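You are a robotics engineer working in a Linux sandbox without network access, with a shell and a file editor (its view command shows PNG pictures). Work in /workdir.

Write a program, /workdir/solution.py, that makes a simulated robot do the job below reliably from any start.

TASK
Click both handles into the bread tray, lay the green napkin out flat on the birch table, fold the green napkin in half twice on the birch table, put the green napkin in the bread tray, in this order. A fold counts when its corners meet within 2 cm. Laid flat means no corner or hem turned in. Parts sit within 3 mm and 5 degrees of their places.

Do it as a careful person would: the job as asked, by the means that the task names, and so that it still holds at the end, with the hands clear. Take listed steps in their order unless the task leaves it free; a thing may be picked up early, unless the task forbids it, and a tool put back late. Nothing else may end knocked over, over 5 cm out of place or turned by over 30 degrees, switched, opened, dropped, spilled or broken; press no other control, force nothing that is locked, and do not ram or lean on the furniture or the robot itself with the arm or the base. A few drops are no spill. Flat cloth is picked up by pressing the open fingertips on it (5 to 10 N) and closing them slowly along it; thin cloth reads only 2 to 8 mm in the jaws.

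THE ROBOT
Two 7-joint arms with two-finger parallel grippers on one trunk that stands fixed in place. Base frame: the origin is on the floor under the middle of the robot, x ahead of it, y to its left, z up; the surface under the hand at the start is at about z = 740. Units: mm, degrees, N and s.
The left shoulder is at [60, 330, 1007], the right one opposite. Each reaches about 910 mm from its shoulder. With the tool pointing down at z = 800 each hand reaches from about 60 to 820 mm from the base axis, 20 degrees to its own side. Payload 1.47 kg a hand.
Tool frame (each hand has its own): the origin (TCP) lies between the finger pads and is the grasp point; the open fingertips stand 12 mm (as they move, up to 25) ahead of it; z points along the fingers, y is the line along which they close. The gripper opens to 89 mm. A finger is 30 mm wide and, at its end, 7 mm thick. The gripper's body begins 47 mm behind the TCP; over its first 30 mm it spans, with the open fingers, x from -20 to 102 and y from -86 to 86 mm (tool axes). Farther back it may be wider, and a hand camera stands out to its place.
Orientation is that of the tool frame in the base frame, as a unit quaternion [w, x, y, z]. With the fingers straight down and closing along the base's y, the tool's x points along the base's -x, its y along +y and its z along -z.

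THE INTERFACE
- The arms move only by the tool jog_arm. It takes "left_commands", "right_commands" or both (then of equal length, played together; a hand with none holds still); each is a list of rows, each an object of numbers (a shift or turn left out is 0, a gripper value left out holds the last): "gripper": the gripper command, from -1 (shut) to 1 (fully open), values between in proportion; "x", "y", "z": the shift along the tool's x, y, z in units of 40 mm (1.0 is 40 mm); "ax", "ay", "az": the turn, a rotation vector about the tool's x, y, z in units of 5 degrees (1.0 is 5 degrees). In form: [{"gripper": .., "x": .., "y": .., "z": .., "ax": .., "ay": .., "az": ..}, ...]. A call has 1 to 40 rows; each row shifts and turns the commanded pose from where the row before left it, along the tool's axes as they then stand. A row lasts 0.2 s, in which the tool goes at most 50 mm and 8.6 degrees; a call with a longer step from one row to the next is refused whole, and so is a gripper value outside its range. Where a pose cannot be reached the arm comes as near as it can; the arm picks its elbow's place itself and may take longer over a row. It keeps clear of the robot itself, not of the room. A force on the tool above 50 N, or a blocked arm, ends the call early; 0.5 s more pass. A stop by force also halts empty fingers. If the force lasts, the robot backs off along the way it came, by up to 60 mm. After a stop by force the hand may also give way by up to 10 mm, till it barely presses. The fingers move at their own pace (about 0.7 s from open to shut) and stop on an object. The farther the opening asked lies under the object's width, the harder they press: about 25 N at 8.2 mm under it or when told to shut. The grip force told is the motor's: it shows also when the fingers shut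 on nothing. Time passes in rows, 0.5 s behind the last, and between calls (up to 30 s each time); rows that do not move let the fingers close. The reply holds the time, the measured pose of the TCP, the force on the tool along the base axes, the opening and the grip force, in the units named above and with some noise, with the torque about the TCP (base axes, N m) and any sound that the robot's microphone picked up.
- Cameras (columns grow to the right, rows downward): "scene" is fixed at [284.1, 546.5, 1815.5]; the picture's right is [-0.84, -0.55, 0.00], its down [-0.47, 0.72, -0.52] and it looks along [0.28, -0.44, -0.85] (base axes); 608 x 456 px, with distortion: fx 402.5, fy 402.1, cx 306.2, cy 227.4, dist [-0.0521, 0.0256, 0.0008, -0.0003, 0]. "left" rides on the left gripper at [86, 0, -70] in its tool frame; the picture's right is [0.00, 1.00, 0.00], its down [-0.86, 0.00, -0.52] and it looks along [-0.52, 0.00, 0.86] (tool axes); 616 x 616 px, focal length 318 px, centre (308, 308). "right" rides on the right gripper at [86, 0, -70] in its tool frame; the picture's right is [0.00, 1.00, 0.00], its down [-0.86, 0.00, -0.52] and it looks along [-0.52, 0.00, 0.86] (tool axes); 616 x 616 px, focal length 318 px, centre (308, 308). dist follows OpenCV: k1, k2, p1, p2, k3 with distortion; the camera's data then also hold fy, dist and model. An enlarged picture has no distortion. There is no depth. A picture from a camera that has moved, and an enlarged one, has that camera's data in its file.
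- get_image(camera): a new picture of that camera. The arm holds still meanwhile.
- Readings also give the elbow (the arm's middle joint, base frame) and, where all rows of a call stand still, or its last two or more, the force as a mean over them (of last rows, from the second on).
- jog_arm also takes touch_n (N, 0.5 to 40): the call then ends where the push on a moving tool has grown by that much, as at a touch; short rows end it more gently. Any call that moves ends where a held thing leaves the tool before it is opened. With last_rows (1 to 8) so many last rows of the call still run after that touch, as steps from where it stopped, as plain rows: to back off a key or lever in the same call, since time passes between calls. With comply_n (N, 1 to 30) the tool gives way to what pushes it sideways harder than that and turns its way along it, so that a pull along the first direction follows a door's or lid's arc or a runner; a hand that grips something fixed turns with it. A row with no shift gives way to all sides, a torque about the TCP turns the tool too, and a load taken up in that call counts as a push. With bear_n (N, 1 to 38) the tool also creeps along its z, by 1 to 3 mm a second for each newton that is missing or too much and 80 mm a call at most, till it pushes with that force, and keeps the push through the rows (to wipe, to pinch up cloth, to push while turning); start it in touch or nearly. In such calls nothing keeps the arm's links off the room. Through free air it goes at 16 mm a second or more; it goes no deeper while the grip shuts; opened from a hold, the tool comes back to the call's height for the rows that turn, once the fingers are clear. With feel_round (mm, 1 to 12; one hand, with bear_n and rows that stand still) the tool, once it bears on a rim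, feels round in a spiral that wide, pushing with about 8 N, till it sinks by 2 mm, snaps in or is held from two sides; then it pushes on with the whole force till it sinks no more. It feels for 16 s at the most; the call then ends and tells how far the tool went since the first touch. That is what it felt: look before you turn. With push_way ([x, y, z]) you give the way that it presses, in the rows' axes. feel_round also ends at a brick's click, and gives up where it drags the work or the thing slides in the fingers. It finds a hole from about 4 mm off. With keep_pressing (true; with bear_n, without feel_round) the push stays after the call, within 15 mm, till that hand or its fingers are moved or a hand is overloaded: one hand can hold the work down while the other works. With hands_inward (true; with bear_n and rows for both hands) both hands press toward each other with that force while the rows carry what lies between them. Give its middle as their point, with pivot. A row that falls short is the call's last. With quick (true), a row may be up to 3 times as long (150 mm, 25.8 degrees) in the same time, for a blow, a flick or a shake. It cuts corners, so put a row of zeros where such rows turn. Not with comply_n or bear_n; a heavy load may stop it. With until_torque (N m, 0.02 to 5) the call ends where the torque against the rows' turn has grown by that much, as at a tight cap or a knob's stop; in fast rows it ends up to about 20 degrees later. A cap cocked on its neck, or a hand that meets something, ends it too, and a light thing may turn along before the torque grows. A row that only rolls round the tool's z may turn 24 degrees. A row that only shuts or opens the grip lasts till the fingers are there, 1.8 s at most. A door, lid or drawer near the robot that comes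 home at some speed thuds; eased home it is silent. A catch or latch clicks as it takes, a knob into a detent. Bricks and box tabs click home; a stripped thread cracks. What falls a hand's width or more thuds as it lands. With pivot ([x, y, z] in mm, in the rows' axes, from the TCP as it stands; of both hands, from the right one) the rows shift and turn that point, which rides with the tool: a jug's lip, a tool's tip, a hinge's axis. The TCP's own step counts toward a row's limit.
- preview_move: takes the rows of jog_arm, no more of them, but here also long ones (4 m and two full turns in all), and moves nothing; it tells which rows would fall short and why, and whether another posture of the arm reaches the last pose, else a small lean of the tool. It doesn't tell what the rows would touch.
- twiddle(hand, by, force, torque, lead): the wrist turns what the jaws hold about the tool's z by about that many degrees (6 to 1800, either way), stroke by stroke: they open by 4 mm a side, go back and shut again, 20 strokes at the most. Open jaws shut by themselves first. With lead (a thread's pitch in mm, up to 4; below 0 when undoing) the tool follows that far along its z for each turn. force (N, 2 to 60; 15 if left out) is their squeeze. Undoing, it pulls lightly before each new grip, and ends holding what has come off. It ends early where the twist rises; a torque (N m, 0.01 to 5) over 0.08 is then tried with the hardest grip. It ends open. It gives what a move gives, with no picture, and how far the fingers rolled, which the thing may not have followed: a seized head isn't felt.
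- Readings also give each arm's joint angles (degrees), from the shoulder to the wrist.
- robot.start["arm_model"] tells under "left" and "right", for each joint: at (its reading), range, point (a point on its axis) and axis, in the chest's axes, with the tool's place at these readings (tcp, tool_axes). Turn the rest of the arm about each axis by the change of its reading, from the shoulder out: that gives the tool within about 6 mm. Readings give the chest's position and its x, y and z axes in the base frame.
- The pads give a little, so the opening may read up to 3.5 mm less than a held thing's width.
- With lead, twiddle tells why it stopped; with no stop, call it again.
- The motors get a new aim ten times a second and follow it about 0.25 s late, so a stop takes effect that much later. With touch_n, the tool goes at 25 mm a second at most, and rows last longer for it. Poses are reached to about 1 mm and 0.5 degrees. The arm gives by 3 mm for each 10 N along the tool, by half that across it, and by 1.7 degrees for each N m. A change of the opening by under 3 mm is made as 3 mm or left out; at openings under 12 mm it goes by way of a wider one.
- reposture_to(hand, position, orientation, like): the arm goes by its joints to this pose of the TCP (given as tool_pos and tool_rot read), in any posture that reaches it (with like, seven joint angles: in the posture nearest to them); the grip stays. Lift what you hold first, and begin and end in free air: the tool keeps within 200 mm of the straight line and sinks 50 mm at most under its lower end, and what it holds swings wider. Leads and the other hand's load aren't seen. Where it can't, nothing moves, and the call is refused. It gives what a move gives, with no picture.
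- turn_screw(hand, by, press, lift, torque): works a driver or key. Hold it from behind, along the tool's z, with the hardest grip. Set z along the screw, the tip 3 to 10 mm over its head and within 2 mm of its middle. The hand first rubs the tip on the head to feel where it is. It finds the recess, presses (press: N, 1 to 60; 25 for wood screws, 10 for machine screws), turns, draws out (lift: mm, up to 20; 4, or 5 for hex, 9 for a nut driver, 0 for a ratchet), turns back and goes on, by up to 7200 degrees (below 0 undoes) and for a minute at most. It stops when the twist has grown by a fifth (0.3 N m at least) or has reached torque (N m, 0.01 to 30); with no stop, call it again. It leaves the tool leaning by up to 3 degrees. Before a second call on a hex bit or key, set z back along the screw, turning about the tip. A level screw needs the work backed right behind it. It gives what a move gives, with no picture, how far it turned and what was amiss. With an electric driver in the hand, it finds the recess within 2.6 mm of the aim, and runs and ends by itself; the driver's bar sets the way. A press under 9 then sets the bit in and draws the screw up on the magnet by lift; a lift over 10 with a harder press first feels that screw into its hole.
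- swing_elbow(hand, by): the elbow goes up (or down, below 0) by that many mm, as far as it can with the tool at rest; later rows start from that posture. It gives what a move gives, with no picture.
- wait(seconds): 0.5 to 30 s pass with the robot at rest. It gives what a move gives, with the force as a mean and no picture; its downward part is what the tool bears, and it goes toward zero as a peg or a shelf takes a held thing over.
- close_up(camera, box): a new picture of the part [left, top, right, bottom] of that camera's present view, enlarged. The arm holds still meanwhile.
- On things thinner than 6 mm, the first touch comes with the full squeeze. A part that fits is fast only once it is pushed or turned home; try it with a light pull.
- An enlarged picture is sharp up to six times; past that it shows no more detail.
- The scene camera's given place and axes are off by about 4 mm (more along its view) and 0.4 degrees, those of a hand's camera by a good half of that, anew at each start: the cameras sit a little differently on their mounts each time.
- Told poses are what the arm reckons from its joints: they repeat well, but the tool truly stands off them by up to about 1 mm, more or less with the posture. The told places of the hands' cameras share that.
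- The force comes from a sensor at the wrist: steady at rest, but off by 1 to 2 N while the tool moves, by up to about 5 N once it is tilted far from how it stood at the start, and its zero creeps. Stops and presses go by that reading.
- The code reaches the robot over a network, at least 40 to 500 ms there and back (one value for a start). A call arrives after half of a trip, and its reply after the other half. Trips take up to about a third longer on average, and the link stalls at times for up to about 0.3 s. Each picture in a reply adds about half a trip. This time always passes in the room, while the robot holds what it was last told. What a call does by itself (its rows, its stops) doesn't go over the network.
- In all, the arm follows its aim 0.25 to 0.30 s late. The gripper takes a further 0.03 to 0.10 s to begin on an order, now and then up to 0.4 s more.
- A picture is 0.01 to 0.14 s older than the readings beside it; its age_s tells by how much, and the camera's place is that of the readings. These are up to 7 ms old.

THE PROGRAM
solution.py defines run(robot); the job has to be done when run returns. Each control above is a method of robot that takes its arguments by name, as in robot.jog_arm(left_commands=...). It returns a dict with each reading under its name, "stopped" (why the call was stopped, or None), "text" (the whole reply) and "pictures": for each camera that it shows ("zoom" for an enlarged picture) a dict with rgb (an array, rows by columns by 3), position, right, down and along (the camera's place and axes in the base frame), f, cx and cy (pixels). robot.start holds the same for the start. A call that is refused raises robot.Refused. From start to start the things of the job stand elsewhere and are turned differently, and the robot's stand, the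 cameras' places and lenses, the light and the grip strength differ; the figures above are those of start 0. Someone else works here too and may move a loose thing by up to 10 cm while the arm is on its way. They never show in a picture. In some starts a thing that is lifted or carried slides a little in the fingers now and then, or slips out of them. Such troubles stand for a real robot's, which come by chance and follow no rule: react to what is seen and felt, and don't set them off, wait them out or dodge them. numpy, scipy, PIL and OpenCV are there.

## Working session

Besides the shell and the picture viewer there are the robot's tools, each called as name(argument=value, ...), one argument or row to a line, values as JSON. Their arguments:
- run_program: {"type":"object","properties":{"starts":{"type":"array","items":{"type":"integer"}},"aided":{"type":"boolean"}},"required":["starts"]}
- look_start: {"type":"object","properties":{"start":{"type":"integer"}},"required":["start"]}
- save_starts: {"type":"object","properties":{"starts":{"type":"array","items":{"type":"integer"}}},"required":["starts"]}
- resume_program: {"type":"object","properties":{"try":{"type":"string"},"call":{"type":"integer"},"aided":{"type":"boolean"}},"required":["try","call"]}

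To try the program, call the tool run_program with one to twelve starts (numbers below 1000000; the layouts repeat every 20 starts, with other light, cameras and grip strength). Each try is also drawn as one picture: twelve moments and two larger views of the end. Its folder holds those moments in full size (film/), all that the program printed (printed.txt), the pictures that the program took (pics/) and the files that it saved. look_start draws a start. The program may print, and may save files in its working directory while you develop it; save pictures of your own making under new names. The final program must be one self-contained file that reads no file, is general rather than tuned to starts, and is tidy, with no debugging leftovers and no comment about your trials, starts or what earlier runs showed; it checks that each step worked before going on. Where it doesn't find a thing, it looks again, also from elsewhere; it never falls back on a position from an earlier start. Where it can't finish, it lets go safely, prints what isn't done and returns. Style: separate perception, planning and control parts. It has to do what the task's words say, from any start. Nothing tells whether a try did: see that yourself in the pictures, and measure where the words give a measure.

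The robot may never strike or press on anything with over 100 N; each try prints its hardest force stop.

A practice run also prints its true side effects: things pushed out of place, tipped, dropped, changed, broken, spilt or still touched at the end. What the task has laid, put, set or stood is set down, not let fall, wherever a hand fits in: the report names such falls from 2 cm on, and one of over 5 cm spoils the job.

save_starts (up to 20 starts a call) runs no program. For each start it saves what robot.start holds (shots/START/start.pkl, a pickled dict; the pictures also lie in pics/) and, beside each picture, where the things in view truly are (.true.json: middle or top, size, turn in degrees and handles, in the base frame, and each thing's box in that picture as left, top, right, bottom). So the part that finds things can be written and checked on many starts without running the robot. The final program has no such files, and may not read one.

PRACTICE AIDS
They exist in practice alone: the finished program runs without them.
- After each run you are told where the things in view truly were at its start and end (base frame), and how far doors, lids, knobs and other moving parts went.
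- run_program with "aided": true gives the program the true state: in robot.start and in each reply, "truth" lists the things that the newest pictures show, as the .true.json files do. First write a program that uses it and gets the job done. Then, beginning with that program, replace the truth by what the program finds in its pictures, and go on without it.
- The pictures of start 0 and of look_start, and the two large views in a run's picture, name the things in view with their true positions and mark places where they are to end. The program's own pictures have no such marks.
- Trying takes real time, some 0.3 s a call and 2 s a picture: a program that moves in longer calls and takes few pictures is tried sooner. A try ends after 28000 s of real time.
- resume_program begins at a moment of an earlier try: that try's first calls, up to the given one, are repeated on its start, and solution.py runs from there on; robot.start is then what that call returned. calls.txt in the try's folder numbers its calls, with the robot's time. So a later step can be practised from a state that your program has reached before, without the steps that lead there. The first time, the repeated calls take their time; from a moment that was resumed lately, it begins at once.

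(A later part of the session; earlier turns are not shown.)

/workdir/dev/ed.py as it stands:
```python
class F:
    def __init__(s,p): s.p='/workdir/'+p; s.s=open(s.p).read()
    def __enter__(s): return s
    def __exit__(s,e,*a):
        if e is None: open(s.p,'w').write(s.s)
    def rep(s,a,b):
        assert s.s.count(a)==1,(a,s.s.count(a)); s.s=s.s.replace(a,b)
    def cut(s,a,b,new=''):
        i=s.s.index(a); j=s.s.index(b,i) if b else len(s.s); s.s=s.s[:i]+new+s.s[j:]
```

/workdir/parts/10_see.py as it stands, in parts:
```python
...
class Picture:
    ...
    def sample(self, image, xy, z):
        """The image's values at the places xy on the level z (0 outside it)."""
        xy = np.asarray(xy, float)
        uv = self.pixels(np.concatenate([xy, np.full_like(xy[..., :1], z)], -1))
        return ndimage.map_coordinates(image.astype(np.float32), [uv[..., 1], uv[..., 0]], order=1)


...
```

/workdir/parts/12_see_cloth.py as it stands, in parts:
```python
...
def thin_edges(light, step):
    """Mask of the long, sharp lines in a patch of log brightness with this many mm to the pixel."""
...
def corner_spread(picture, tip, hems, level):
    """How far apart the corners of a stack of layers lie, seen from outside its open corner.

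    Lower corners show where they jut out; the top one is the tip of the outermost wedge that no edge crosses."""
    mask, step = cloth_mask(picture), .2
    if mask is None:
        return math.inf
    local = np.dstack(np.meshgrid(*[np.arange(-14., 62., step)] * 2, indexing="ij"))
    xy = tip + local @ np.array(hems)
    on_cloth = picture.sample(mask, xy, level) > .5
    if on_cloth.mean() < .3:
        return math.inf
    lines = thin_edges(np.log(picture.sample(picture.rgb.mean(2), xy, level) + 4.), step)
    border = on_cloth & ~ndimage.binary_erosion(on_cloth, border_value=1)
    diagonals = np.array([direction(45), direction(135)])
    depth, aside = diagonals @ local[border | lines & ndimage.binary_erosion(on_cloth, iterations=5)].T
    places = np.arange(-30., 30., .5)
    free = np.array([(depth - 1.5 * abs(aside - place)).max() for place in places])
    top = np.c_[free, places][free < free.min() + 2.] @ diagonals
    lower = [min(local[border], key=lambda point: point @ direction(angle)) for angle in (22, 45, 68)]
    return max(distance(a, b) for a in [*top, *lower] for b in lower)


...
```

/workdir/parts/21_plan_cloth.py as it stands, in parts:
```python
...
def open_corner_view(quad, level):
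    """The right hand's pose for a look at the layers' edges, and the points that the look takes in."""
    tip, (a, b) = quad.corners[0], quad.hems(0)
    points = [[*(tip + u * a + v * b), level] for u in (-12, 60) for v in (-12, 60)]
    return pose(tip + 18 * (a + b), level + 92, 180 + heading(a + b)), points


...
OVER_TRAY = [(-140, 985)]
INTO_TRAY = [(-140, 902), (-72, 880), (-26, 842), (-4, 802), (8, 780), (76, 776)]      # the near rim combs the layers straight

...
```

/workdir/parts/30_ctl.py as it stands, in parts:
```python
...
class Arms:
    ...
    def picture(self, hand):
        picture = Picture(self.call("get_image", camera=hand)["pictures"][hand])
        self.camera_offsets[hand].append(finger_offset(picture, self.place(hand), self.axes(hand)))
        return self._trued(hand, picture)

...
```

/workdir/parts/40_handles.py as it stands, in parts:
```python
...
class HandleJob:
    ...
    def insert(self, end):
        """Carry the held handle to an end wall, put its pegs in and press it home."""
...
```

```bash
cd /workdir; cat parts/00_head.py parts/10_see.py parts/30_ctl.py parts/31_ctl_cloth.py parts/39_job.py
```

```text
"""Fit two handles to a bread tray, then flatten, fold and put away a napkin.

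The file has five parts: geometry, perception (pictures to measurements),
planning (measurements to poses), control (poses to motion) and the job.
Lengths are in mm, angles in degrees, all in the robot's base frame.
"""
import itertools
import math
import re
from dataclasses import dataclass

import cv2
import numpy as np
from scipy import ndimage
from scipy.optimize import least_squares
from scipy.spatial.transform import Rotation

HANDS = ("left", "right")
SHOULDER = {"left": np.array([60., 330., 1007.]), "right": np.array([60., -330., 1007.])}
CAMERA_IN_TOOL = np.array([86., 0., -70.])
FULL_OPENING = 88.9
FINGERTIP = 24.5        # how far the nearly shut fingertips stand ahead of the TCP
TABLE = 740.

NAPKIN = 350.           # side of the napkin
TRAY_SIZE = (272., 256.)
TRAY_FLOOR, RIM = 748., 772.
SOCKET_OFFSET = 128.5   # from the tray's middle to the holes of an end wall
PEG_SPACING = 80.
COLLAR, PEG_TIP = 41., 59.      # below the axis of a handle's bar
BLOCK_TOP = 766.


class Trouble(Exception):
    """A step that cannot be finished."""


# ---------------------------------------------------------------- geometry
# A pose is [x, y, z, yaw, lean_x, lean_y]. The yaw is not wrapped, so that it
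# tells where the wrist is in its range; at 180 the hand camera is on the far
# side. The lean is the fingers' tilt from straight down, as a vector.

def unit(v):
    v = np.asarray(v, float)
    return v / max(np.linalg.norm(v), 1e-9)


def heading(v):
    return math.degrees(math.atan2(v[1], v[0]))


def direction(degrees):
    return np.array([math.cos(math.radians(degrees)), math.sin(math.radians(degrees))])


def left_of(v):
    return np.array([-v[1], v[0]])


def nearest_turn(angle, target, period=360.):
    return angle + period * round((target - angle) / period)


def angle_between(a, b):
    return math.degrees(math.acos(np.clip(unit(a) @ unit(b), -1., 1.)))


def distance(a, b):
    return float(np.linalg.norm(np.asarray(a, float) - b))


def pose(xy, z, yaw, lean=(0., 0.)):
    return np.array([xy[0], xy[1], z, yaw, lean[0], lean[1]], float)


def lean_matrix(lean):
    return Rotation.from_rotvec([lean[1], -lean[0], 0.], degrees=True).as_matrix()


def tool_axes(p):
    turn = Rotation.from_euler("z", p[3], degrees=True).as_matrix()
    return lean_matrix(p[4:6]) @ turn @ np.diag([-1., 1., -1.])


def pose_of(place, axes, near_yaw):
    """The pose with these tool axes, its yaw as near as can be to a given one."""
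    lean = unit(axes[:2, 2]) * angle_between(axes[:, 2], [0, 0, -1])
    yaw = heading(-(lean_matrix(lean).T @ axes)[:, 0])
    return pose(place, place[2], nearest_turn(yaw, near_yaw), lean)


def fit_line(points):
    """Middle, direction (first point to last) and largest miss of a line fit."""
    middle = points.mean(0)
    along = np.linalg.svd(points - middle, full_matrices=False)[2][0]
    if along @ (points[-1] - points[0]) < 0:
        along = -along
    return middle, along, float(np.abs((points - middle) @ left_of(along)).max())


def crossing(p, u, q, v):
    """Where the line through p along u meets the line through q along v."""
    across = u @ left_of(v)
    return p + u * ((q - p) @ left_of(v)) / across if abs(across) > 1e-3 else (p + q) / 2


# -------------------------------------------------------------- perception

class Picture:
    """A hand camera's picture with its geometry and colour measures."""

    def __init__(self, data):
        self.rgb = np.asarray(data["rgb"])
        self.position = np.array(data["position"], float)
        self.axes = np.array([data["right"], data["down"], data["along"]], float)
        self.focal = data["f"]
        self.centre = np.array([data["cx"], data["cy"]]) - .5
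        soft = cv2.GaussianBlur(self.rgb.astype(np.float32), (0, 0), 1.) + 4.
        self.brightness = soft.mean(2)
        self.green = np.log(soft[..., 1] / soft[..., 0])
        self.yellow = np.log(soft[..., 1] / soft[..., 2])
        self.wood = (self.yellow > .22) & (self.green < -.07) & (self.green > -.4)
        lit = self.wood & (self.brightness > 90)
        self.wood_green = float(np.median(self.green[lit])) if lit.sum() > 2000 else -.21

    def pixels(self, points):
        local = (np.asarray(points, float) - self.position) @ self.axes.T
        return self.centre + self.focal * local[..., :2] / np.maximum(local[..., 2:], 1e-3)

    def rays(self, pixels):
        flat = (np.asarray(pixels, float) - self.centre) / self.focal
        return np.concatenate([flat, np.ones_like(flat[..., :1])], -1) @ self.axes

    def on_level(self, pixels, z):
        rays = self.rays(pixels)
        scale = (z - self.position[2]) / np.minimum(rays[..., 2:], -1e-3)
        return self.position[:2] + scale * rays[..., :2]

    def sample(self, image, xy, z):
        """The image's values at the places xy on the level z (0 outside it)."""
        xy = np.asarray(xy, float)
        uv = self.pixels(np.concatenate([xy, np.full_like(xy[..., :1], z)], -1))
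        return ndimage.map_coordinates(image.astype(np.float32), [uv[..., 1], uv[..., 0]], order=1)


def cloth_mask(picture):
    """Pixels of the largest green patch, or None."""
    excess = picture.green - picture.wood_green
    sure = (excess > .29) & (picture.yellow > .1) & (picture.brightness > 25)
    sure = ndimage.binary_opening(sure, iterations=2)
    if sure.sum() < 150:
        return None
    excess -= max(np.median(excess[sure]) - .42, 0.)        # on a ground that is redder than the table
    likely = (excess > .14) & (excess + picture.yellow > .31) & (picture.brightness > 18)
    likely &= ndimage.distance_transform_edt(~sure) < picture.focal / 18
    likely = ndimage.binary_opening(ndimage.binary_closing(np.pad(likely, 3, "edge"), iterations=2))[3:-3, 3:-3]
    labels, count = ndimage.label(likely)
    if not count:
        return None
    sizes = ndimage.sum(sure, labels, range(1, count + 1))
    return ndimage.binary_fill_holes(labels == 1 + np.argmax(sizes))


@dataclass
class Corner:
    """A point of the cloth's outline that juts out."""
    index: int              # place along the outline
    tip: np.ndarray
    ahead: np.ndarray       # directions of the two edges that leave the tip
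    back: np.ndarray
    run_ahead: float        # how far these edges stay straight
    run_back: float
    angle: float
    blunt: float            # how far the outline stays short of the tip
    crease: float           # strength of the folds seen near the tip
    clean: float            # 0 to 1: how like a bare, single corner it looks

    @property
    def inward(self):
        return unit(self.ahead + self.back)


class Cloth:
    """The napkin's outline on the table, one point a millimetre, anticlockwise."""

    def __init__(self, picture, mask, level=TABLE + 1):
        self.picture, self.mask, self.level = picture, mask, level
        contours, _ = cv2.findContours(mask.astype(np.uint8), cv2.RETR_EXTERNAL, cv2.CHAIN_APPROX_NONE)
        pixels = max(contours, key=len)[:, 0].astype(float)
        points = picture.on_level(ndimage.gaussian_filter1d(pixels, 1.2, axis=0, mode="wrap"), level)
        if cv2.contourArea(points.astype(np.float32), oriented=True) < 0:
            points = points[::-1]
        closed = np.vstack([points, points[:1]])
        run = np.r_[0, np.cumsum(np.linalg.norm(np.diff(closed, axis=0), axis=1))]
        steps = np.arange(0, run[-1], 1.)
        self.outline = np.column_stack([np.interp(steps, run, closed[:, k]) for k in (0, 1)])
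        moments = cv2.moments(self.outline.astype(np.float32))
        self.area = moments["m00"]
        self.middle = np.array([moments["m10"], moments["m01"]]) / max(self.area, 1.)
        self.creases = self._crease_image()
        self.corners = self._find_corners()

    def span(self, first, last):
        step = 1 if last >= first else -1
        return self.outline[np.arange(first, last + step, step) % len(self.outline)]

    def depth(self, xy):
        """How far the place lies inside the outline (below 0: outside)."""
        return cv2.pointPolygonTest(self.outline.astype(np.float32), (float(xy[0]), float(xy[1])), True)

    def tip_width(self, corner, inward):
        """How wide the outermost 2 mm of the outline are at a corner."""
        depths = (self.outline - corner) @ inward
        return float(np.ptp(self.outline[depths < depths.min() + 2] @ left_of(inward)))

    def crease_near(self, tip, ahead, back, reach):
        """The strength of the folds seen within reach of a corner."""
        a, b = np.meshgrid(np.arange(reach), np.arange(reach))
        patch = (tip + a[..., None] * ahead + b[..., None] * back)[np.hypot(a, b) < reach]
        return float(np.percentile(self.picture.sample(self.creases, patch, self.level), 98))

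    def _crease_image(self):
        """Change of log brightness per mm inside the cloth."""
        pixel = distance(self.picture.position, np.r_[self.middle, self.level]) / self.picture.focal
        inner = ndimage.binary_erosion(self.mask, iterations=int(3 + 3.5 / pixel))
        slope = ndimage.gaussian_gradient_magnitude(np.log(self.picture.brightness), .8 / pixel)
        return slope / pixel * inner

    def _straight_run(self, index, step):
        for length in range(30, int(NAPKIN) + 20, 10):
            if fit_line(self.span(index + 4 * step, index + length * step))[2] > 2.5 + length / 80:
                return length - 10.
        return NAPKIN

    def _find_corners(self):
        ahead = np.roll(self.outline, -14, 0) - self.outline
        back = np.roll(self.outline, 14, 0) - self.outline
        inner = np.degrees(np.arctan2(ahead[:, 0] * back[:, 1] - ahead[:, 1] * back[:, 0],
                                      (ahead * back).sum(1))) % 360
        inner = ndimage.gaussian_filter1d(inner, 1., mode="wrap")
        peaks = (inner == ndimage.minimum_filter1d(inner, 25, mode="wrap")) & (inner < 150)
        return [self._describe(int(i)) for i in np.flatnonzero(peaks)]

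    def _describe(self, index):
        p, ahead, miss_ahead = fit_line(self.span(index + 4, index + 26))
        q, back, miss_back = fit_line(self.span(index - 4, index - 26))
        tip = crossing(p, ahead, q, back)
        blunt = float(np.linalg.norm(self.span(index - 8, index + 8) - tip, axis=1).min())
        if blunt > 4:
            tip = self.outline[index]
        angle = angle_between(ahead, back)
        crease = self.crease_near(tip, ahead, back, 45.)
        flaws = np.array([(angle - 90) / 16, max(blunt - 1.3, 0) / 1.5,
                          max(max(miss_ahead, miss_back) - .8, 0) / 1.5, min(max(crease - .02, 0) / .04, 1.4)])
        return Corner(index, tip, ahead, back, self._straight_run(index, 1), self._straight_run(index, -1),
                      angle, blunt, crease, float(1 / (1 + flaws @ flaws)))


# ----------------------------------------------------------------- control

def grip_value(opening):
    return float(np.clip(2 * opening / FULL_OPENING - 1, -1, 1))


def rows_along(path, openings=()):
    """The rows that lead from the first pose through the others, the first of them with these openings."""
    rows = []
    for last, p in zip(path[:-1], path[1:]):
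        axes = tool_axes(last)
        shift = axes.T @ (p[:3] - last[:3]) / 40
        turn = Rotation.from_matrix(axes.T @ tool_axes(p)).as_rotvec(degrees=True) / 5
        rows.append(dict(zip(("x", "y", "z", "ax", "ay", "az"), map(float, np.r_[shift, turn]))))
    for row, opening in zip(rows, openings):
        if opening is not None:
            row["gripper"] = grip_value(opening)
    return rows


class Arms:
    """Moves the hands to poses in the base frame and takes their pictures."""

    def __init__(self, robot):
        self.robot = robot
        self.reading = robot.start
        self.clicks = 0
        self.camera_offsets = {hand: [] for hand in HANDS}

    def call(self, name, **arguments):
        reply = getattr(self.robot, name)(**arguments)
        if "time" in reply:
            self.reading = reply
        self.clicks += len(re.findall(r"heard:.*(?:snap|click)", reply["text"]))
        return reply

    @property
    def time(self):
        return self.reading["time"]

    def axes(self, hand):
        w, x, y, z = self.reading[hand + "_tool_rot"]
        return Rotation.from_quat([x, y, z, w]).as_matrix()

    def pose(self, hand):
        wrist = self.reading[hand + "_joint angles"][6] * (1 if hand == "left" else -1)
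        return pose_of(self.place(hand), self.axes(hand), easy_yaw(hand, self.place(hand)) + wrist)

    def place(self, hand):
        return np.array(self.reading[hand + "_tool_pos"], float)

    def gap(self, hand):
        return self.reading[hand + "_finger_gap"]

    def squeeze(self, hand):
        return self.reading[hand + "_gripper_force"]

    def force(self, hand):
        return np.array(self.reading.get(hand + "_mean force", self.reading[hand + "_ft_force"]))

    def load(self, hand):
        """The force (N) and the moment (N mm) on the tool."""
        return np.array([self.force(hand), 1000 * np.array(self.reading[hand + "_moment"])])

    def fingertips(self, hand):
        return self.place(hand) + FINGERTIP * self.axes(hand)[:, 2]

    def jog(self, rows, **options):
        """Play the hands' rows; returns why they were stopped, or None."""
        for first in range(0, max(map(len, rows.values())), 40):
            commands = {hand + "_commands": r[first:first + 40] for hand, r in rows.items()}
            stopped = self.call("jog_arm", **commands, **options)["stopped"]
            if stopped:
                return stopped
        return None

    def move(self, goals, step=48., turn=8., opening=None, rest=0, **options):
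        """Take each hand through its list of poses, in step, and stay there for some rows."""
        paths = paths_in_step({hand: [self.pose(hand), *np.atleast_2d(g)] for hand, g in goals.items()}, step, turn)
        openings = opening if isinstance(opening, dict) else dict.fromkeys(goals, opening)
        for _ in range(3):
            stopped = self.jog({hand: rows_along(path + path[-1:] * rest, [openings.get(hand)])
                                for hand, path in paths.items()}, **options)
            if not stopped or "left the tool" not in stopped or min(map(self.gap, goals)) < .8:
                break
            paths = remaining(paths, {hand: self.pose(hand) for hand in goals}, step, turn)
        return stopped

    def shifted(self, hand, x=0., y=0., z=0.):
        return self.pose(hand) + [x, y, z, 0, 0, 0]

    def grip(self, hands, openings, **options):
        rows = [{"gripper": grip_value(opening)} for opening in openings]
        return self.jog(dict.fromkeys(hands, rows), **options)

    def wait(self, seconds):
        self.call("wait", seconds=seconds)

    def _trued(self, hand, picture):
        """The picture with its camera's place set right by where the fingers show."""
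        picture.position -= np.median(self.camera_offsets[hand]) * self.axes(hand)[:, 1]
        return picture

    def picture(self, hand):
        picture = Picture(self.call("get_image", camera=hand)["pictures"][hand])
        self.camera_offsets[hand].append(finger_offset(picture, self.place(hand), self.axes(hand)))
        return self._trued(hand, picture)

    def close_up(self, hand, pixels, margin=12):
        """An enlarged picture of the square around these pixels."""
        low, high = np.min(pixels, 0), np.max(pixels, 0)
        size = int(np.clip((high - low).max() + 2 * margin, 100, 616))
        left, top = np.clip((low + high - size) / 2, 0, 616 - size).astype(int).tolist()
        reply = self.call("close_up", camera=hand, box=[left, top, left + size, top + size])
        return self._trued(hand, Picture(reply["pictures"]["zoom"]))


PRESS = 11.             # N on the fingertips in a pinch
ARM_LAG = 2             # rows by which the arm follows its orders later than the fingers do
JAMMED = 4.8            # a wider gap than this means that a bit of cloth stands crosswise


class ClothHands:
    """Pinches cloth up from a surface and lets it go again."""

    def __init__(self, arms):
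        self.arms = arms

    def holds(self, hands=HANDS, tightly=False):
        """Whether the hands have cloth; only jaws that are tightly shut are sure to hold every layer of it."""
        return all(.8 < self.arms.gap(hand) < (JAMMED if tightly else 14) for hand in hands)

    def hover(self, pinches, height):
        routes = {}
        for hand, pinch in pinches.items():
            goal = pinch.pose(pinch.width, height)
            over = pose(goal, max(goal[2], min(self.arms.pose(hand)[2], 900)), goal[3], goal[4:])
            routes[hand] = [leaned_to_reach(hand, over), leaned_to_reach(hand, goal)]
        self.arms.move(routes, opening={hand: pinch.width for hand, pinch in pinches.items()}, rest=1)

    def _slide(self, pinches, openings, **options):
        """Work the jaws through these openings while the anchored fingertips stay in place."""
        rows = {}
        for hand, pinch in pinches.items():
            path = [pinch.pose(opening) for opening in openings[hand]]
            rows[hand] = rows_along(path + path[-1:] * ARM_LAG, [None] * ARM_LAG + list(openings[hand][1:]))
        self.arms.jog({hand: [{}] * (6 if options else 0) + r for hand, r in rows.items()}, **options)

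    def _level(self, pinches):
        """Press down on stacks of layers, and tilt each hand till both its fingertips bear."""
        arms = self.arms
        unloaded = {hand: arms.load(hand) for hand in pinches}
        arms.jog({hand: [{}] * 8 for hand in pinches}, bear_n=PRESS)
        for _ in range(3):
            lacks = {hand: .45 - pinch.sliding_share(*arms.load(hand) - unloaded[hand]) for hand, pinch in pinches.items()}
            if max(map(abs, lacks.values())) < .22:
                break
            rows = {}
            for hand, pinch in pinches.items():
                before = pinch.pose(pinch.width)
                pinch.step += 2.2 * np.clip(lacks[hand], -.5, .5)
                rows[hand] = rows_along([before] + [pinch.pose(pinch.width)] * 5)
            arms.jog(rows, bear_n=PRESS)

    def pinch(self, pinches, layered=()):
        """Press the open fingertips down and close them; tells whether each hand has cloth.

        A hand that has to hold loose layers shuts anew above any bit of cloth that has jammed crosswise."""
        arms = self.arms
        goals = {hand: pinch.pose(pinch.width, 5) for hand, pinch in pinches.items()}
        if any(distance(arms.place(hand), p[:3]) > 90 for hand, p in goals.items()):
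            self.hover(pinches, 50)
        arms.move({hand: [p + [0, 0, 20, 0, 0, 0], p] for hand, p in goals.items()}, step=16, rest=2)
        if any(distance(arms.place(hand)[:2], p[:2]) > 6 for hand, p in goals.items()):
            return False
        if all(pinch.step > LAYER for pinch in pinches.values()):
            self._level(pinches)
        self._slide(pinches, {hand: np.linspace(pinch.width, 9, 7) for hand, pinch in pinches.items()}, bear_n=PRESS)
        arms.move({hand: arms.shifted(hand, z=.27 * arms.force(hand)[2]) for hand in pinches}, rest=2)
        arms.grip(pinches, [0])
        self._shut_anew([hand for hand in pinches if hand in layered and arms.gap(hand) > JAMMED], 7.)
        for _ in range(2):
            self._shut_anew([hand for hand in pinches if arms.squeeze(hand) < 15], 0.)
        return self.holds(pinches) and self.holds([hand for hand in pinches if hand in layered], tightly=True)

    def _shut_anew(self, hands, higher):
        if hands:
            self.arms.jog({hand: [{"gripper": grip_value(self.arms.gap(hand) + 5)}, {"z": -higher / 40}, {},
                                  {"gripper": -1.}] for hand in hands})

    def let_go(self, hands=HANDS, opening=36):
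        self.arms.grip(hands, [opening / 3, opening])
        self.rise(hands)

    def withdraw(self, hands=HANDS):
        """Open the leaning hands and draw them back along their fingers."""
        arms = self.arms
        arms.grip(hands, [10, 26])
        arms.move({hand: [backed_off(arms.pose(hand), 40), backed_off(arms.pose(hand), 60) + [0, 0, 120, 0, 0, 0]]
                   for hand in hands}, step=25)

    def rise(self, hands=HANDS, by=90):
        self.arms.move({hand: leaned_to_reach(hand, self.arms.shifted(hand, z=by)) for hand in hands})

    def iron(self, strokes):
        """Press the shut fingertips down, and slide one of them outward."""
        arms = self.arms
        if any(distance(arms.place(hand), stroke.pose(3)[:3]) > 130 for hand, stroke in strokes.items()):
            self.hover(strokes, 60)
        arms.move({hand: [stroke.pose(3, height) for height in (40, 24, 7)] for hand, stroke in strokes.items()},
                  step=14, opening=3)
        arms.jog({hand: [{}] * 7 for hand in strokes}, bear_n=5)
        self._slide(strokes, dict.fromkeys(strokes, [3., 9.]))
        self._slide(strokes, {hand: np.linspace(9, stroke.width, 10) for hand, stroke in strokes.items()}, bear_n=6)
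        self.rise(strokes)

    def lay_flaps(self, way, hands=HANDS, raised=0.):
        """Let go of upright flaps, tip them over if they are raised, and stroke them flat in this direction."""
        arms = self.arms
        feet = {hand: Pinch(arms.place(hand)[:2], way, 32. + raised, arms.pose(hand)[3]) for hand in hands}
        self._slide(feet, {hand: np.linspace(3, foot.width, 4) for hand, foot in feet.items()})
        arms.move({hand: [arms.shifted(hand, *raised * way), arms.shifted(hand, *raised * way, 36 - raised / 2)]
                   for hand in hands}, step=20)
        self.iron({hand: flap_stroke(foot.anchor, way, foot.yaw, raised) for hand, foot in feet.items()})


# ----------------------------------------------------------------- the job

PARK = {"right": pose([380, -330], 1020, 190), "left": pose([380, 380], 1020, 170)}
```

```bash
cd /workdir; cat parts/40_handles.py; cat dev/kv.py; cat dev/shim*.py; nproc
```

```text
TRAY_VIEWS = [(480., -410.), (430., -520.), (430., -280.), (520., -680.), (560., -120.), (680., -410.)]
NUDGES = [(0, 0), (0, 0), (-1.2, 0), (1.2, 0), (0, 1.2), (0, -1.2), (-2.4, 0), (2.4, 0)]


class HandleJob:
    """Takes each handle from the block, or from where it fell, and clicks it into the tray."""

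    hand = "right"

    def __init__(self, arms):
        self.arms = arms
        self.tray = None
        self.open_ends = [-1, 1]

    def run(self):
        for _ in range(12):
            if self.fetch() and self.insert(self.open_ends[0]):
                self.open_ends.pop(0)
            if not self.open_ends:
                return
        raise Trouble("a handle does not click in")

    def overview(self, xy, opening=None):
        self.arms.move({self.hand: viewing_pose(self.hand, xy, 460., 180.)}, opening=opening)
        picture = self.arms.picture(self.hand)
        self.tray = find_tray(picture, xy) or self.tray
        return picture

    def tray_now(self):
        """The tray as its holes showed it, unless it has been moved since."""
        known = self.tray
        for xy in [known.middle + [70, 0], *TRAY_VIEWS]:
            self.overview(xy, FULL_OPENING)
            if self.tray is not known:
                break
        if distance(self.tray.middle, known.middle) < 22 and angle_between(self.tray.along, known.along) < 4:
            self.tray = known
        return self.tray

    def holds(self, hand):
        return 3. < self.arms.gap(hand) < 14.

    def is_fitted(self, picture, patch):
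        middle = patch_place(picture, patch, RIM + 30)
        return any(distance(middle, self.tray.socket(end)) < 30 for end in (-1, 1) if end not in self.open_ends)

    def fetch(self):
        """Get a handle into the fingers, pegs down."""
        for xy in TRAY_VIEWS:
            picture = self.overview(xy, FULL_OPENING)
            patches = [p for p in brass_patches(picture) if self.tray and not self.is_fitted(picture, p)]
            standing = [seated_in(picture, patch, BLOCK_TOP) for patch in patches]
            for patch, handle in zip(patches, standing):
                if handle is None and patch.sum() > 250:
                    return self.fetch_loose(patch_place(picture, patch, TABLE + 15))
            if any(standing):
                return self.fetch_standing(min(filter(None, standing), key=lambda handle: handle.bar[1]))
        raise Trouble("the tray or a handle is nowhere to be seen")

    def fetch_standing(self, handle):
        """Have a close look at a handle in the block, and draw it out."""
        arms, hand = self.arms, self.hand
        grip = bar_grip(handle, easy_yaw(hand, handle.bar) - 60)
        aside = 45 * left_of(direction(grip[3])) - 42 * direction(grip[3])
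        arms.move({hand: grip + [*aside, 75, 0, 0, 0]}, opening=30)
        handle = fit_handle([view_near(arms.picture(hand), handle, 10.)], handle, (20, 20, 3), (2, 2, 10),
                            scales=(2., .5))
        upright = seated_handle(handle.bar, BLOCK_TOP, heading(handle.axes[:, 0]))
        return handle.miss < .8 and self.draw_out(bar_grip(upright, grip[3]))

    def take_bar(self, grip):
        """Shut the fingers on the bar of an upright handle."""
        arms, hand = self.arms, self.hand
        arms.move({hand: backed_off(grip, 40)}, opening=30)
        if arms.move({hand: grip}, step=10, rest=1, touch_n=8):
            arms.move({hand: backed_off(grip, 70)})
            return False
        arms.grip([hand], [0, 0])
        return True

    def draw_out(self, grip):
        """Grip an upright handle and lift it till its pegs are clear."""
        arms, hand = self.arms, self.hand
        if not self.take_bar(grip):
            return False
        arms.move({hand: backed_off(grip, 28)}, step=10)
        arms.move({hand: pose(grip, max(arms.pose(hand)[2], RIM + PEG_TIP + 22), grip[3])}, step=20)
        return self.holds(hand)

    def insert(self, end):
        """Carry the held handle to an end wall, put its pegs in and press it home."""
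        arms, hand = self.arms, self.hand
        for nudge in NUDGES:
            seat, bar = self.aim_at_socket(end)
            if not self.holds(hand):
                return False
            if seat is None:
                continue
            clicks, seat = arms.clicks, seat + [*nudge, 0, 0, 0, 0]
            arms.move({hand: seat + [0, 0, 26, 0, 0, 0]}, step=20, rest=2)
            arms.move({hand: seat + [0, 0, 26, 0, 0, 0]}, rest=1)
            arms.move({hand: seat + [0, 0, 3, 0, 0, 0]}, step=3, touch_n=4)
            if not self.holds(hand) or arms.pose(hand)[2] < seat[2] + 11:
                return self.press_home(bar, seat[3], clicks)
            arms.move({hand: seat + [0, 0, 36, 0, 0, 0]}, step=15)
        self.lay_down(hand, self.spare_spot(), arms.pose(hand)[3], 25.)
        return False

    def aim_at_socket(self, end):
        """Look at the held handle and the holes together; gives the seating pose and the bar's place in it."""
        arms, hand = self.arms, self.hand
        across = -left_of(self.tray.along)
        beside = self.tray.socket(end) - 35 * end * self.tray.along - 12 * across
        height = max(RIM + PEG_TIP + 26, min(arms.pose(hand)[2], 890))
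        look = pose(beside, height, nearest_turn(heading(across), 180, 180))
        arms.move({hand: [pose(arms.pose(hand), height, arms.pose(hand)[3]), look]}, step=36, rest=2)
        if not self.holds(hand):
            return None, None
        tcp, axes = arms.place(hand), arms.axes(hand)
        holes = [[*(self.tray.socket(end) + side * 70 * across), RIM] for side in (1, -1)]
        wanted = arms.picture(hand).pixels([*Handle(tcp, axes, WHOLE_HANDLE).corners(), *holes])
        picture = arms.close_up(hand, wanted, 25)
        handle, socket = held_handle(picture, tcp, axes), find_socket(picture, self.tray.socket(end), across)
        if socket is None:
            self.overview(self.tray.middle + [90, 0])
            return None, None
        middle, across = socket
        self.tray = Tray(middle[:2] - end * SOCKET_OFFSET * left_of(across), left_of(across))
        if handle.miss > 1.:
            return None, None
        return seating_pose(tcp, axes, handle, middle, across, look[3]), middle[:2]

    def press_home(self, bar, yaw, clicks):
        """Let go, and push on the bar with the shut fingertips till the pegs snap in."""
        arms, hand = self.arms, self.hand
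        arms.grip([hand], [24])
        for along in (0, 18, -18):
            top = pose(bar + along * direction(yaw), RIM + COLLAR + 4 + FINGERTIP, yaw)
            arms.move({hand: pose(arms.pose(hand), top[2] + 16, yaw)}, step=20)
            arms.move({hand: top + [0, 0, 14, 0, 0, 0]}, opening=0, rest=2)
            arms.move({hand: top - [0, 0, 3, 0, 0, 0]}, step=4, touch_n=4)
            stands = abs(arms.pose(hand)[2] - top[2]) < 12
            for force in (18, 33):
                if stands and arms.clicks == clicks:
                    arms.jog({hand: [{}] * 9}, bear_n=force)
            if arms.clicks > clicks or not stands:
                break
        arms.move({hand: arms.shifted(hand, z=50)}, step=20)
        return arms.clicks > clicks or stands and self.is_fast(pose(bar, RIM + COLLAR, yaw))

    def is_fast(self, grip):
        """Try a handle in the tray with a light pull."""
        arms, hand = self.arms, self.hand
        if not self.take_bar(grip):
            return False
        held = arms.pose(hand)
        fast = self.holds(hand) and arms.move({hand: backed_off(held, 8)}, step=1.5, touch_n=2.) and self.holds(hand)
        arms.move({hand: held}, step=3)
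        arms.grip([hand], [30])
        arms.move({hand: backed_off(held, 70)})
        return bool(fast)

    def spare_spot(self):
        """A place on the table, beside the tray, that both hands reach."""
        return np.array([440., max(self.tray.middle[1] + 270., -110.)])

    def lay_down(self, hand, spot, yaw, lean=0.):
        """Lower the held handle till it touches the table, and let go."""
        arms = self.arms
        slant = lean * left_of(direction(yaw))
        arms.move({hand: [pose(spot, max(arms.pose(hand)[2], 860), yaw), pose(spot, 830, yaw, slant)]}, step=30, turn=6)
        arms.move({hand: pose(spot, 760, yaw, slant)}, step=4, touch_n=3)
        arms.grip([hand], [26])
        arms.move({hand: backed_off(arms.pose(hand), 90)})

    def survey_loose(self, hand, xy):
        """The pose of the handle that lies near a place, seen from two sides."""
        views = []
        for side in (-1, 1):
            self.arms.move({hand: viewing_pose(hand, xy + side * 50 * left_of(outward(hand, xy)), 250.)},
                           opening=FULL_OPENING)
            picture = self.arms.picture(hand)
            places = [(distance(patch_place(picture, patch, TABLE + 15), xy), k, patch)
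                      for k, patch in enumerate(brass_patches(picture)) if patch.sum() > 300]
            if not places or min(places)[0] > 70:
                return None
            views.append(BrassView(picture, [min(places)[2]]))
        handle = loose_handle(views)
        return handle if handle.miss < 2.5 else None

    def fetch_loose(self, xy):
        """Pick up a fallen handle; the left hand turns it upright for the right one."""
        arms, spot = self.arms, self.spare_spot()
        handle = self.survey_loose(self.hand, xy)
        if handle is None:
            return False
        if handle.tilt < 35:
            return self.draw_out(bar_grip(handle, easy_yaw(self.hand, xy)))
        if distance(xy, spot) > 70 and not self.shift_lying(handle, spot):
            return False
        arms.move({self.hand: PARK[self.hand]})
        handle = self.survey_loose("left", spot)
        taken = handle is not None and self.hand_over(handle, spot)
        arms.move({"left": arms.shifted("left", y=60, z=30)}, opening=40)
        arms.move({"left": PARK["left"]})
        return taken

    def nip(self, hand, point, yaw):
        """Take a lying rod between the fingertips."""
        arms = self.arms
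        arms.move({hand: [pose(point, 900, yaw), pose(point, point[2] + 75, yaw)]}, opening=24)
        arms.move({hand: pose(point, point[2] + 10, yaw)}, step=4, touch_n=4)
        if arms.pose(hand)[2] < point[2] + FINGERTIP + 2:
            arms.grip([hand], [0, 0])
        arms.move({hand: pose(point, 860, yaw)}, step=15)
        return self.holds(hand)

    def shift_lying(self, handle, spot):
        """Lay a lying handle down where both hands reach it, its pegs to the left."""
        hand = self.hand
        turn, easy = nearest_turn(90 - heading(handle.axes[:, 2]), 0), easy_yaw(hand, spot)
        middle = (easy_yaw(hand, handle.bar) + easy - turn) / 2
        for extra in (0, 180):
            for point, line in lying_grips(handle):
                yaw = nearest_turn(nearest_turn(heading(line) + 90, middle, 180) + extra, easy_yaw(hand, point))
                if self.nip(hand, point, yaw):
                    self.lay_down(hand, spot, np.clip(yaw + turn, easy - 150, easy + 150))
                    return True
        return False

    def hand_over(self, handle, spot):
        """The left hand lifts the handle by a leg and holds it upright for the right hand."""
        arms, hand = self.arms, self.hand
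        yaw = nearest_turn(heading(handle.axes[:, 2]) + 180, easy_yaw("left", spot))
        point, _ = max(lying_grips(handle)[1:], key=lambda grip: (handle.bar - grip[0])[:2] @ left_of(direction(yaw)))
        if not self.nip("left", point, yaw):
            return False
        lying = arms.axes("left")
        arms.move({"left": [pose(spot, 930, 270), pose(spot, 940, 270, (0, -90))]}, step=30, turn=6)
        swing = arms.axes("left") @ lying.T
        bar = arms.place("left") + swing @ (handle.bar - point - [0, 0, 20])
        guess = Handle(bar, swing @ handle.axes, WHOLE_HANDLE)
        above = pose(guess.bar[:2] + [0, -45], guess.bar[2] + 85, 180)
        arms.move({hand: [pose([380, -250], above[2], 180), above]}, opening=60)
        if not self.holds("left"):
            return False
        handle = fit_handle([view_near(arms.picture(hand), guess, 20.)], guess, (10, 10, 10), (15, 15, 15))
        grip = bar_grip(handle, 180., -4.)
        arms.move({hand: backed_off(grip, 45)}, opening=26)
        arms.move({hand: grip}, step=8, rest=1, touch_n=5)
        arms.grip([hand], [0, 0])
        if not self.holds(hand):
            arms.move({hand: backed_off(grip, 60)}, opening=26)
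            arms.move({hand: PARK[hand]})
            self.lay_down("left", spot, 270)
            return False
        arms.grip(["left"], [26])
        arms.move({"left": backed_off(arms.pose("left"), 50)}, step=20)
        return True


import sys,glob,pickle,numpy as np,cv2
src=''.join(open(f).read() for f in sorted(glob.glob('/workdir/parts/[0-2]*.py')))
src=src.replace("    return max(distance(a, b) for a in [*top","    global DBG; DBG = dict(locals())\n    return max(distance(a, b) for a in [*top")
exec(src)
ims=[]
for f in sorted(sum((glob.glob('/workdir/runs/'+p) for p in sys.argv[1:]),[])):
    d,c,level,T=pickle.load(open(f,'rb')); P=Picture(d); a,b=unit(c[1]-c[0]),unit(c[3]-c[0])
    est=corner_spread(P,c[0],(a,b),level)
    true=max(distance(x,np.array(y)) for x in T for y in T) if T else 0
    print(f.split('start')[1][:-4],'true %d est %.0f'%(true,est),end='; ')
    if est>999: continue
    im=P.sample(P.rgb.astype(float).mean(2),DBG['xy'],level); m=np.median(im[200:,200:]); im=np.clip(128+260*np.log((im+1)/m),0,255).astype(np.uint8)
    im=cv2.cvtColor(im,cv2.COLOR_GRAY2BGR); im[DBG['lines'],1]=im[DBG['lines'],1]//2+100; im[DBG['lines'],0]//=2
    px=lambda q:(int((q[1]+14)*5),int((q[0]+14)*5))
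    for t in T or []: cv2.circle(im,px(np.linalg.solve(np.c_[a,b],P.on_level(P.pixels(np.array(t)+.5),level)-c[0])),6,(0,0,255),2)
    for q in DBG['top']: cv2.circle(im,px(q),2,(255,0,0),-1)
    for q in DBG['lower']: cv2.circle(im,px(q),3,(0,255,255),-1)
    cv2.putText(im,f.split('start')[1][:-4]+' T%d E%d'%(true,est),(130,370),0,.7,(0,0,255),2); ims.append(cv2.resize(im,(320,320),interpolation=cv2.INTER_AREA))
n=min(6,len(ims)); ims+=[ims[0]*0]*(-len(ims)%n)
cv2.imwrite('/workdir/tmp/m.png',np.vstack([np.hstack(ims[i:i+n]) for i in range(0,len(ims),n)]))


# ---- development shim
import sys, time, pickle, traceback
class _Dbg:
    n = 0
    truth = None
    arms = None
def _truth(name):
    return [t for t in (_Dbg.truth or []) if t["name"] == name]
_call = Arms.call
def _logged(self, name, **a):
    _Dbg.arms = self
    _Dbg.calls = getattr(_Dbg, "calls", 0) + 1
    r = _call(self, name, **a)
    if r.get("truth") is not None: _Dbg.truth = r["truth"]
    if name not in ("get_image", "close_up", "preview_move"):
        extra = [l for l in r["text"].split("\n") if not l.startswith(("left_", "right_", "chest", "time", "left joints", "right joints"))]
        hs = [h for h in HANDS if h + "_commands" in a or a.get("hand") == h] or HANDS
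        print("    #%d t=%.1f %s %s" % (_Dbg.calls, r["time"], name, {k: v for k, v in a.items() if "commands" not in k} or ""),
              *["| %s %s F%s M%s g%.1f/%.0f" % (h[0], np.round(self.pose(h), 1).tolist(), np.round(self.force(h), 1).tolist(), r[h + "_moment"], self.gap(h), r[h + "_gripper_force"]) for h in hs], *extra, "T", str(globals().get("_true", str)()).replace(" ", ""))
    return r
Arms.call = _logged
def draw_cloth(c, name, truth=None, marks=()):
    S = .8; half = 250
    g = np.arange(-half, half, S); m = c.middle
    X, Y = np.meshgrid(m[0] - g, m[1] - g, indexing="ij")
    uv = c.picture.pixels(np.dstack([X, Y, np.full_like(X, c.level)])).astype(np.float32)
    im = cv2.remap((255 * (c.picture.rgb / 255.) ** .7).astype(np.uint8), uv[..., 0], uv[..., 1], cv2.INTER_CUBIC)
    px = lambda q: (int((m[1] - q[1] + half) / S), int((m[0] - q[0] + half) / S))
    for k in c.corners:
        cv2.circle(im, px(k.tip), 3, (0, 0, 255), -1)
        cv2.putText(im, "%.2f" % k.clean, px(k.tip - 22 * k.inward + [-4, 20]), 0, .55, (0, 0, 200), 2)
    if truth:
        for k, q in enumerate(truth["own_corners"]):
            u = px(c.picture.on_level(c.picture.pixels(q), c.level))
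            cv2.circle(im, u, 9, (255, 0, 0), 2)
        cv2.putText(im, "open %.2f" % truth["lies_open"], (5, im.shape[0] - 10), 0, .7, (255, 0, 0), 2)
    cv2.putText(im, "%.2f (%d,%d)" % (c.area / NAPKIN ** 2, *m), (250, im.shape[0] - 10), 0, .7, (0, 0, 255), 2)
    for q in marks: cv2.drawMarker(im, px(q), (255, 255, 0), 0, 14, 2)
    cv2.imwrite(name, im[..., ::-1])
_pinit = Picture.__init__
def _pkeep(self, data):
    _pinit(self, data); self.data = data
Picture.__init__ = _pkeep
def note_cloth(c, tag=""):
    _Dbg.n += 1
    t = (_truth("green napkin") or [None])[0]
    name = "c%02d" % _Dbg.n
    pickle.dump((c.picture.data, t, c.level), open(name + ".pkl", "wb"))
    draw_cloth(c, name + ".png", t)
    print(name, tag, "area %.2f" % (c.area / NAPKIN ** 2), "true", t and np.array(t["own_corners"]).astype(int).tolist(), t and t["lies_open"])
_run = run
def run(robot):
    out = sys.stdout
    sys.stdout = open("log.txt", "w", buffering=1)
    _Dbg.truth = robot.start.get("truth")
    t0 = time.time()
    try:
        _run(robot)
    except Exception:
        print(traceback.format_exc()); print(traceback.format_exc().strip().split("\n")[-1][-60:], file=out)
    finally:
        sys.stdout.close(); sys.stdout = out
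        print("real %d s;" % (time.time() - t0), *[l for l in open("log.txt").read().split("\n") if l.startswith("!")])
def scene(arms, point, size=400, tag=""):
    if not hasattr(_Dbg, "scene"):
        _Dbg.scene = Picture(arms.call("get_image", camera="scene")["pictures"]["scene"])
    P = _Dbg.scene; u = P.pixels(point); s = int(P.focal * size / distance(P.position, point))
    l, t = int(np.clip(u[0] - s / 2, 0, 608 - s)), int(np.clip(u[1] - s / 2, 0, 456 - s))
    im = arms.call("close_up", camera="scene", box=[l, t, l + s, t + s])["pictures"]["zoom"]["rgb"]
    _snaps[0] += 1
    cv2.imwrite("s%02d_sc_%s.png" % (_snaps[0], tag), (255 * (np.asarray(im) / 255.) ** .7).astype(np.uint8)[::-1, ::-1, ::-1])
    print("> scene", tag, _true())
def side(arms, point, size=330, tag=""):
    """the left camera, from wherever it is"""
    R = arms.axes("left"); pos = arms.place("left") + R @ CAMERA_IN_TOOL
    snap(arms, "left", size, tag, point); print("> side", tag, _true())
def scene(arms, point, size=400, tag=""):
    if not hasattr(_Dbg, "scene"):
        _Dbg.scene = Picture(arms.call("get_image", camera="scene")["pictures"]["scene"])
    P = _Dbg.scene; u = P.pixels(point); s = int(P.focal * size / distance(P.position, point))
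    l, t = int(np.clip(u[0] - s / 2, 0, 608 - s)), int(np.clip(u[1] - s / 2, 0, 456 - s))
    im = arms.call("close_up", camera="scene", box=[l, t, l + s, t + s])["pictures"]["zoom"]["rgb"]
    _snaps[0] += 1
    cv2.imwrite("s%02d_sc_%s.png" % (_snaps[0], tag), (255 * (np.asarray(im) / 255.) ** .7).astype(np.uint8)[::-1, ::-1, ::-1])
    print("> scene", tag, _true())
def side(arms, point, size=330, tag=""):
    """the left camera, from wherever it is"""
    R = arms.axes("left"); pos = arms.place("left") + R @ CAMERA_IN_TOOL
    snap(arms, "left", size, tag, point); print("> side", tag, _true())
_snaps = [0]
def snap(arms, hand, size=110, tag="", point=None):
    R = arms.axes(hand); pos = arms.place(hand) + R @ CAMERA_IN_TOOL
    point = arms.place(hand) + 20 * R[:, 2] if point is None else point
    loc = np.array([R[:, 1], R @ [-.856, 0, -.517], R @ [-.517, 0, .856]]) @ (point - pos)
    u = 308 + 318 * loc[:2] / loc[2]; s = int(np.clip(318 * size / loc[2], 40, 616))
    l, t = np.clip(u - s / 2, 0, 616 - s).astype(int).tolist()
    im = arms.call("close_up", camera=hand, box=[l, t, l + s, t + s])["pictures"]["zoom"]["rgb"]
    _snaps[0] += 1
    im = (255 * (np.asarray(im) / 255.) ** .7).astype(np.uint8)
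    cv2.imwrite("s%02d_%s_%s.png" % (_snaps[0], hand[0], tag), im[::-1, ::-1, ::-1])
def _wrap(cls, name, before=None, after=None):
    f = getattr(cls, name)
    def g(self, *a, **k):
        if before: before(self, *a, **k)
        r = f(self, *a, **k)
        if after: after(self, r, *a, **k)
        return r
    setattr(cls, name, g)
def _true():
    t = (_truth("green napkin") or [None])[0]
    return t and np.array(t["own_corners"]).astype(int).tolist()
def _spread():
    c = _true()
    return c and round(max(distance(a, np.array(b)) for a in c for b in c))
def _viewed(job, c, *a, **k):
    if c is None: return
    note_cloth(c, a[0])
    q = Quad(c); print("q  t=%d" % job.arms.reading["time"], q.corners.round().astype(int).tolist(), "sides", q.sides.round(), "gaps", q.gaps.round(), "waves", np.round(q.waves), "cr", (q.creases * 1000).round(), "bulge", round(q.bulge * 1000))
    _Dbg.quad = q
_wrap(NapkinJob, "view", after=_viewed)
for _n in ("relay", "hang", "lay", "shake_out", "iron_corners", "fetch_back", "put_away"):
    _wrap(NapkinJob, _n, before=lambda self, *a, _n=_n, **k: print("> " + _n, *[round(x, 1) for x in a if isinstance(x, (int, float))], *[x for x in a if isinstance(x, list) and _n != "lay"], *["pair %d %s" % (x.turn, ("side" if abs(x.turn) > 45 else "") + ("flip" if x.flips else "same")) for x in a if isinstance(x, Pair)]))
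def _corner_shots(job, hand, ks, tag):
    for k in ks:
        snap(job.arms, hand, 90, tag + str(k), np.r_[_Dbg.quad.corners[k], 748])
def _rel():
    c = _true()
    if not c: return ""
    c = np.array(c); far = [distance(a, c[0]) > 150 for a in c]
    if any(far):
        a, b = c[np.array(far)], c[~np.array(far)]
        return "%s %s" % (np.diff(a, axis=0).tolist(), np.diff(b, axis=0).tolist())
    return "%d %s" % (_spread(), (c[1:] - c[0]).tolist())
def _folded(job, r, quad, fold):
    n = 1 + (fold is FOLDS[1])
    print("! fold%d" % n, r is not None, "t=%d" % job.arms.reading["time"], _rel().replace(", ", ","))
def _put(job, r, quad):
    print("! put", round(min(r, 999)), "t=%d" % job.arms.reading["time"], _rel().replace(", ", ","))
CORNERS = True
_wrap(NapkinJob, "flatten", after=lambda self, r: print("! flat t=%d" % self.arms.reading["time"]))
_wrap(NapkinJob, "fold", after=_folded)
_wrap(NapkinJob, "put_away", after=_put)
_wrap(ClothHands, "pinch", after=lambda self, r, P, *a: print("> pinched", r, {h[0]: (p.anchor.round().tolist(), round(heading(p.out)), self.arms.gap(h)) for h, p in P.items()}, "steps", [round(p.step, 1) for p in P.values()]))
_corner_near = corner_near
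def corner_near(picture, tip, *a):
    r = _corner_near(picture, tip, *a); print("> corner", tip.round(1), "->", None if r is None else r.round(1), "true", _true()); return r
_wrap(NapkinJob, "lay", before=lambda self, s: print("> hanging", _spread(), _true(), [self.arms.gap(h) for h in HANDS]), after=lambda self, r, s: print("> down", _spread(), _true(), [self.arms.gap(h) for h in HANDS]))
def _say(tag):
    print("> " + tag, _rel().replace(", ", ","), _true() and _true()[0], [_Dbg.arms.gap(h) for h in HANDS])
_wrap(NapkinJob, "take_end", after=lambda self, r, hand, *a: _say("end " + hand))
_wrap(NapkinJob, "lift", before=lambda self, q: _say("before"))
SNAPS = False
_wrap(ClothHands, "pinch", after=lambda self, r, *a: SNAPS and [snap(self.arms, h, 90, "pinch") for h in HANDS])
_wrap(NapkinJob, "lift", after=lambda self, r, q: _say("lifted %s" % (r and round(r))))
_wrap(ClothHands, "withdraw", before=lambda self, *a: _say("laid"))

_cs = corner_spread
def corner_spread(picture, tip, hems, level):
    r = _cs(picture, tip, hems, level); _snaps[0] += 1
    pickle.dump((picture.data, np.array([tip, tip + hems[0], tip, tip + hems[1]]), level, _true()), open("k_%02d%s.pkl" % (_snaps[0], "y" if level > 745 else "t"), "wb"))
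    print("! E%.0f/T%s" % (r, _spread())); return r
def _h(h): return None if h is None else "bar %s tilt %.1f miss %.2f" % (h.bar.round(1), h.tilt, h.miss)
_held = held_handle
def held_handle(picture, tcp, axes):
    h = _held(picture, tcp, axes); print("> held", (axes.T @ (h.bar - tcp)).round(1), "tip", (axes.T @ (h.points([0, 0, 59]) - tcp)).round(1), "miss %.2f" % h.miss); return h
_fs = find_socket
def find_socket(*a):
    r = _fs(*a); print("> socket", r and r[0].round(1)); return r
for _n in ("fetch_standing", "fetch_loose", "insert", "is_fast", "hand_over", "lay_down"):
    _wrap(HandleJob, _n, after=lambda self, r, *a, _n=_n, **k: print("> did", _n, r, "t=%d" % self.arms.reading["time"]))
2
```

```bash
cd /workdir; cat > tmp/e.py <<'EOF'
import sys; sys.path.insert(0,'dev')
from ed import F
with F('parts/12_see_cloth.py') as f:
    f.rep("""    if on_cloth.mean() < .3:
        return math.inf
    lines = thin_edges(np.log(picture.sample(picture.rgb.mean(2), xy, level) + 4.), step)
    border = on_cloth & ~ndimage.binary_erosion(on_cloth, border_value=1)
""","""    shown = ndimage.binary_erosion(picture.sample(np.ones(mask.shape), xy, level) > .5, iterations=15, border_value=1)
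    lines = thin_edges(np.log(picture.sample(picture.rgb.mean(2), xy, level) + 4.), step) & shown
    border = on_cloth & ~ndimage.binary_erosion(on_cloth, border_value=1) & shown
    if on_cloth.mean() < .3 or not border.any():
        return math.inf
""")
with F('parts/21_plan_cloth.py') as f:
    f.rep("for u in (-12, 60) for v in (-12, 60)]","for u in (-15, 64) for v in (-15, 64)]")
    f.rep("INTO_TRAY = [(-140, 902), (-72, 880), (-26, 842), (-4, 802), (8, 780), (76, 776)]      # the near rim combs the layers straight",
          "# On the way in, the near rim combs the layers straight.\nINTO_TRAY = [(-140, 902), (-72, 880), (-26, 842), (-4, 802), (8, 780), (76, 776)]")
EOF
python3 tmp/e.py; ls runs | tail -5; python3 dev/kv.py '07[1-5]*/k_*.pkl'
```

```text
071_start29
072_start22
073_start35
074_start35
075_start35
35/k_t0 true 26 est 36; 35/k_t1 true 26 est 25; 35/k_01t true 26 est 35; 35/k_02t true 26 est 25; 
```

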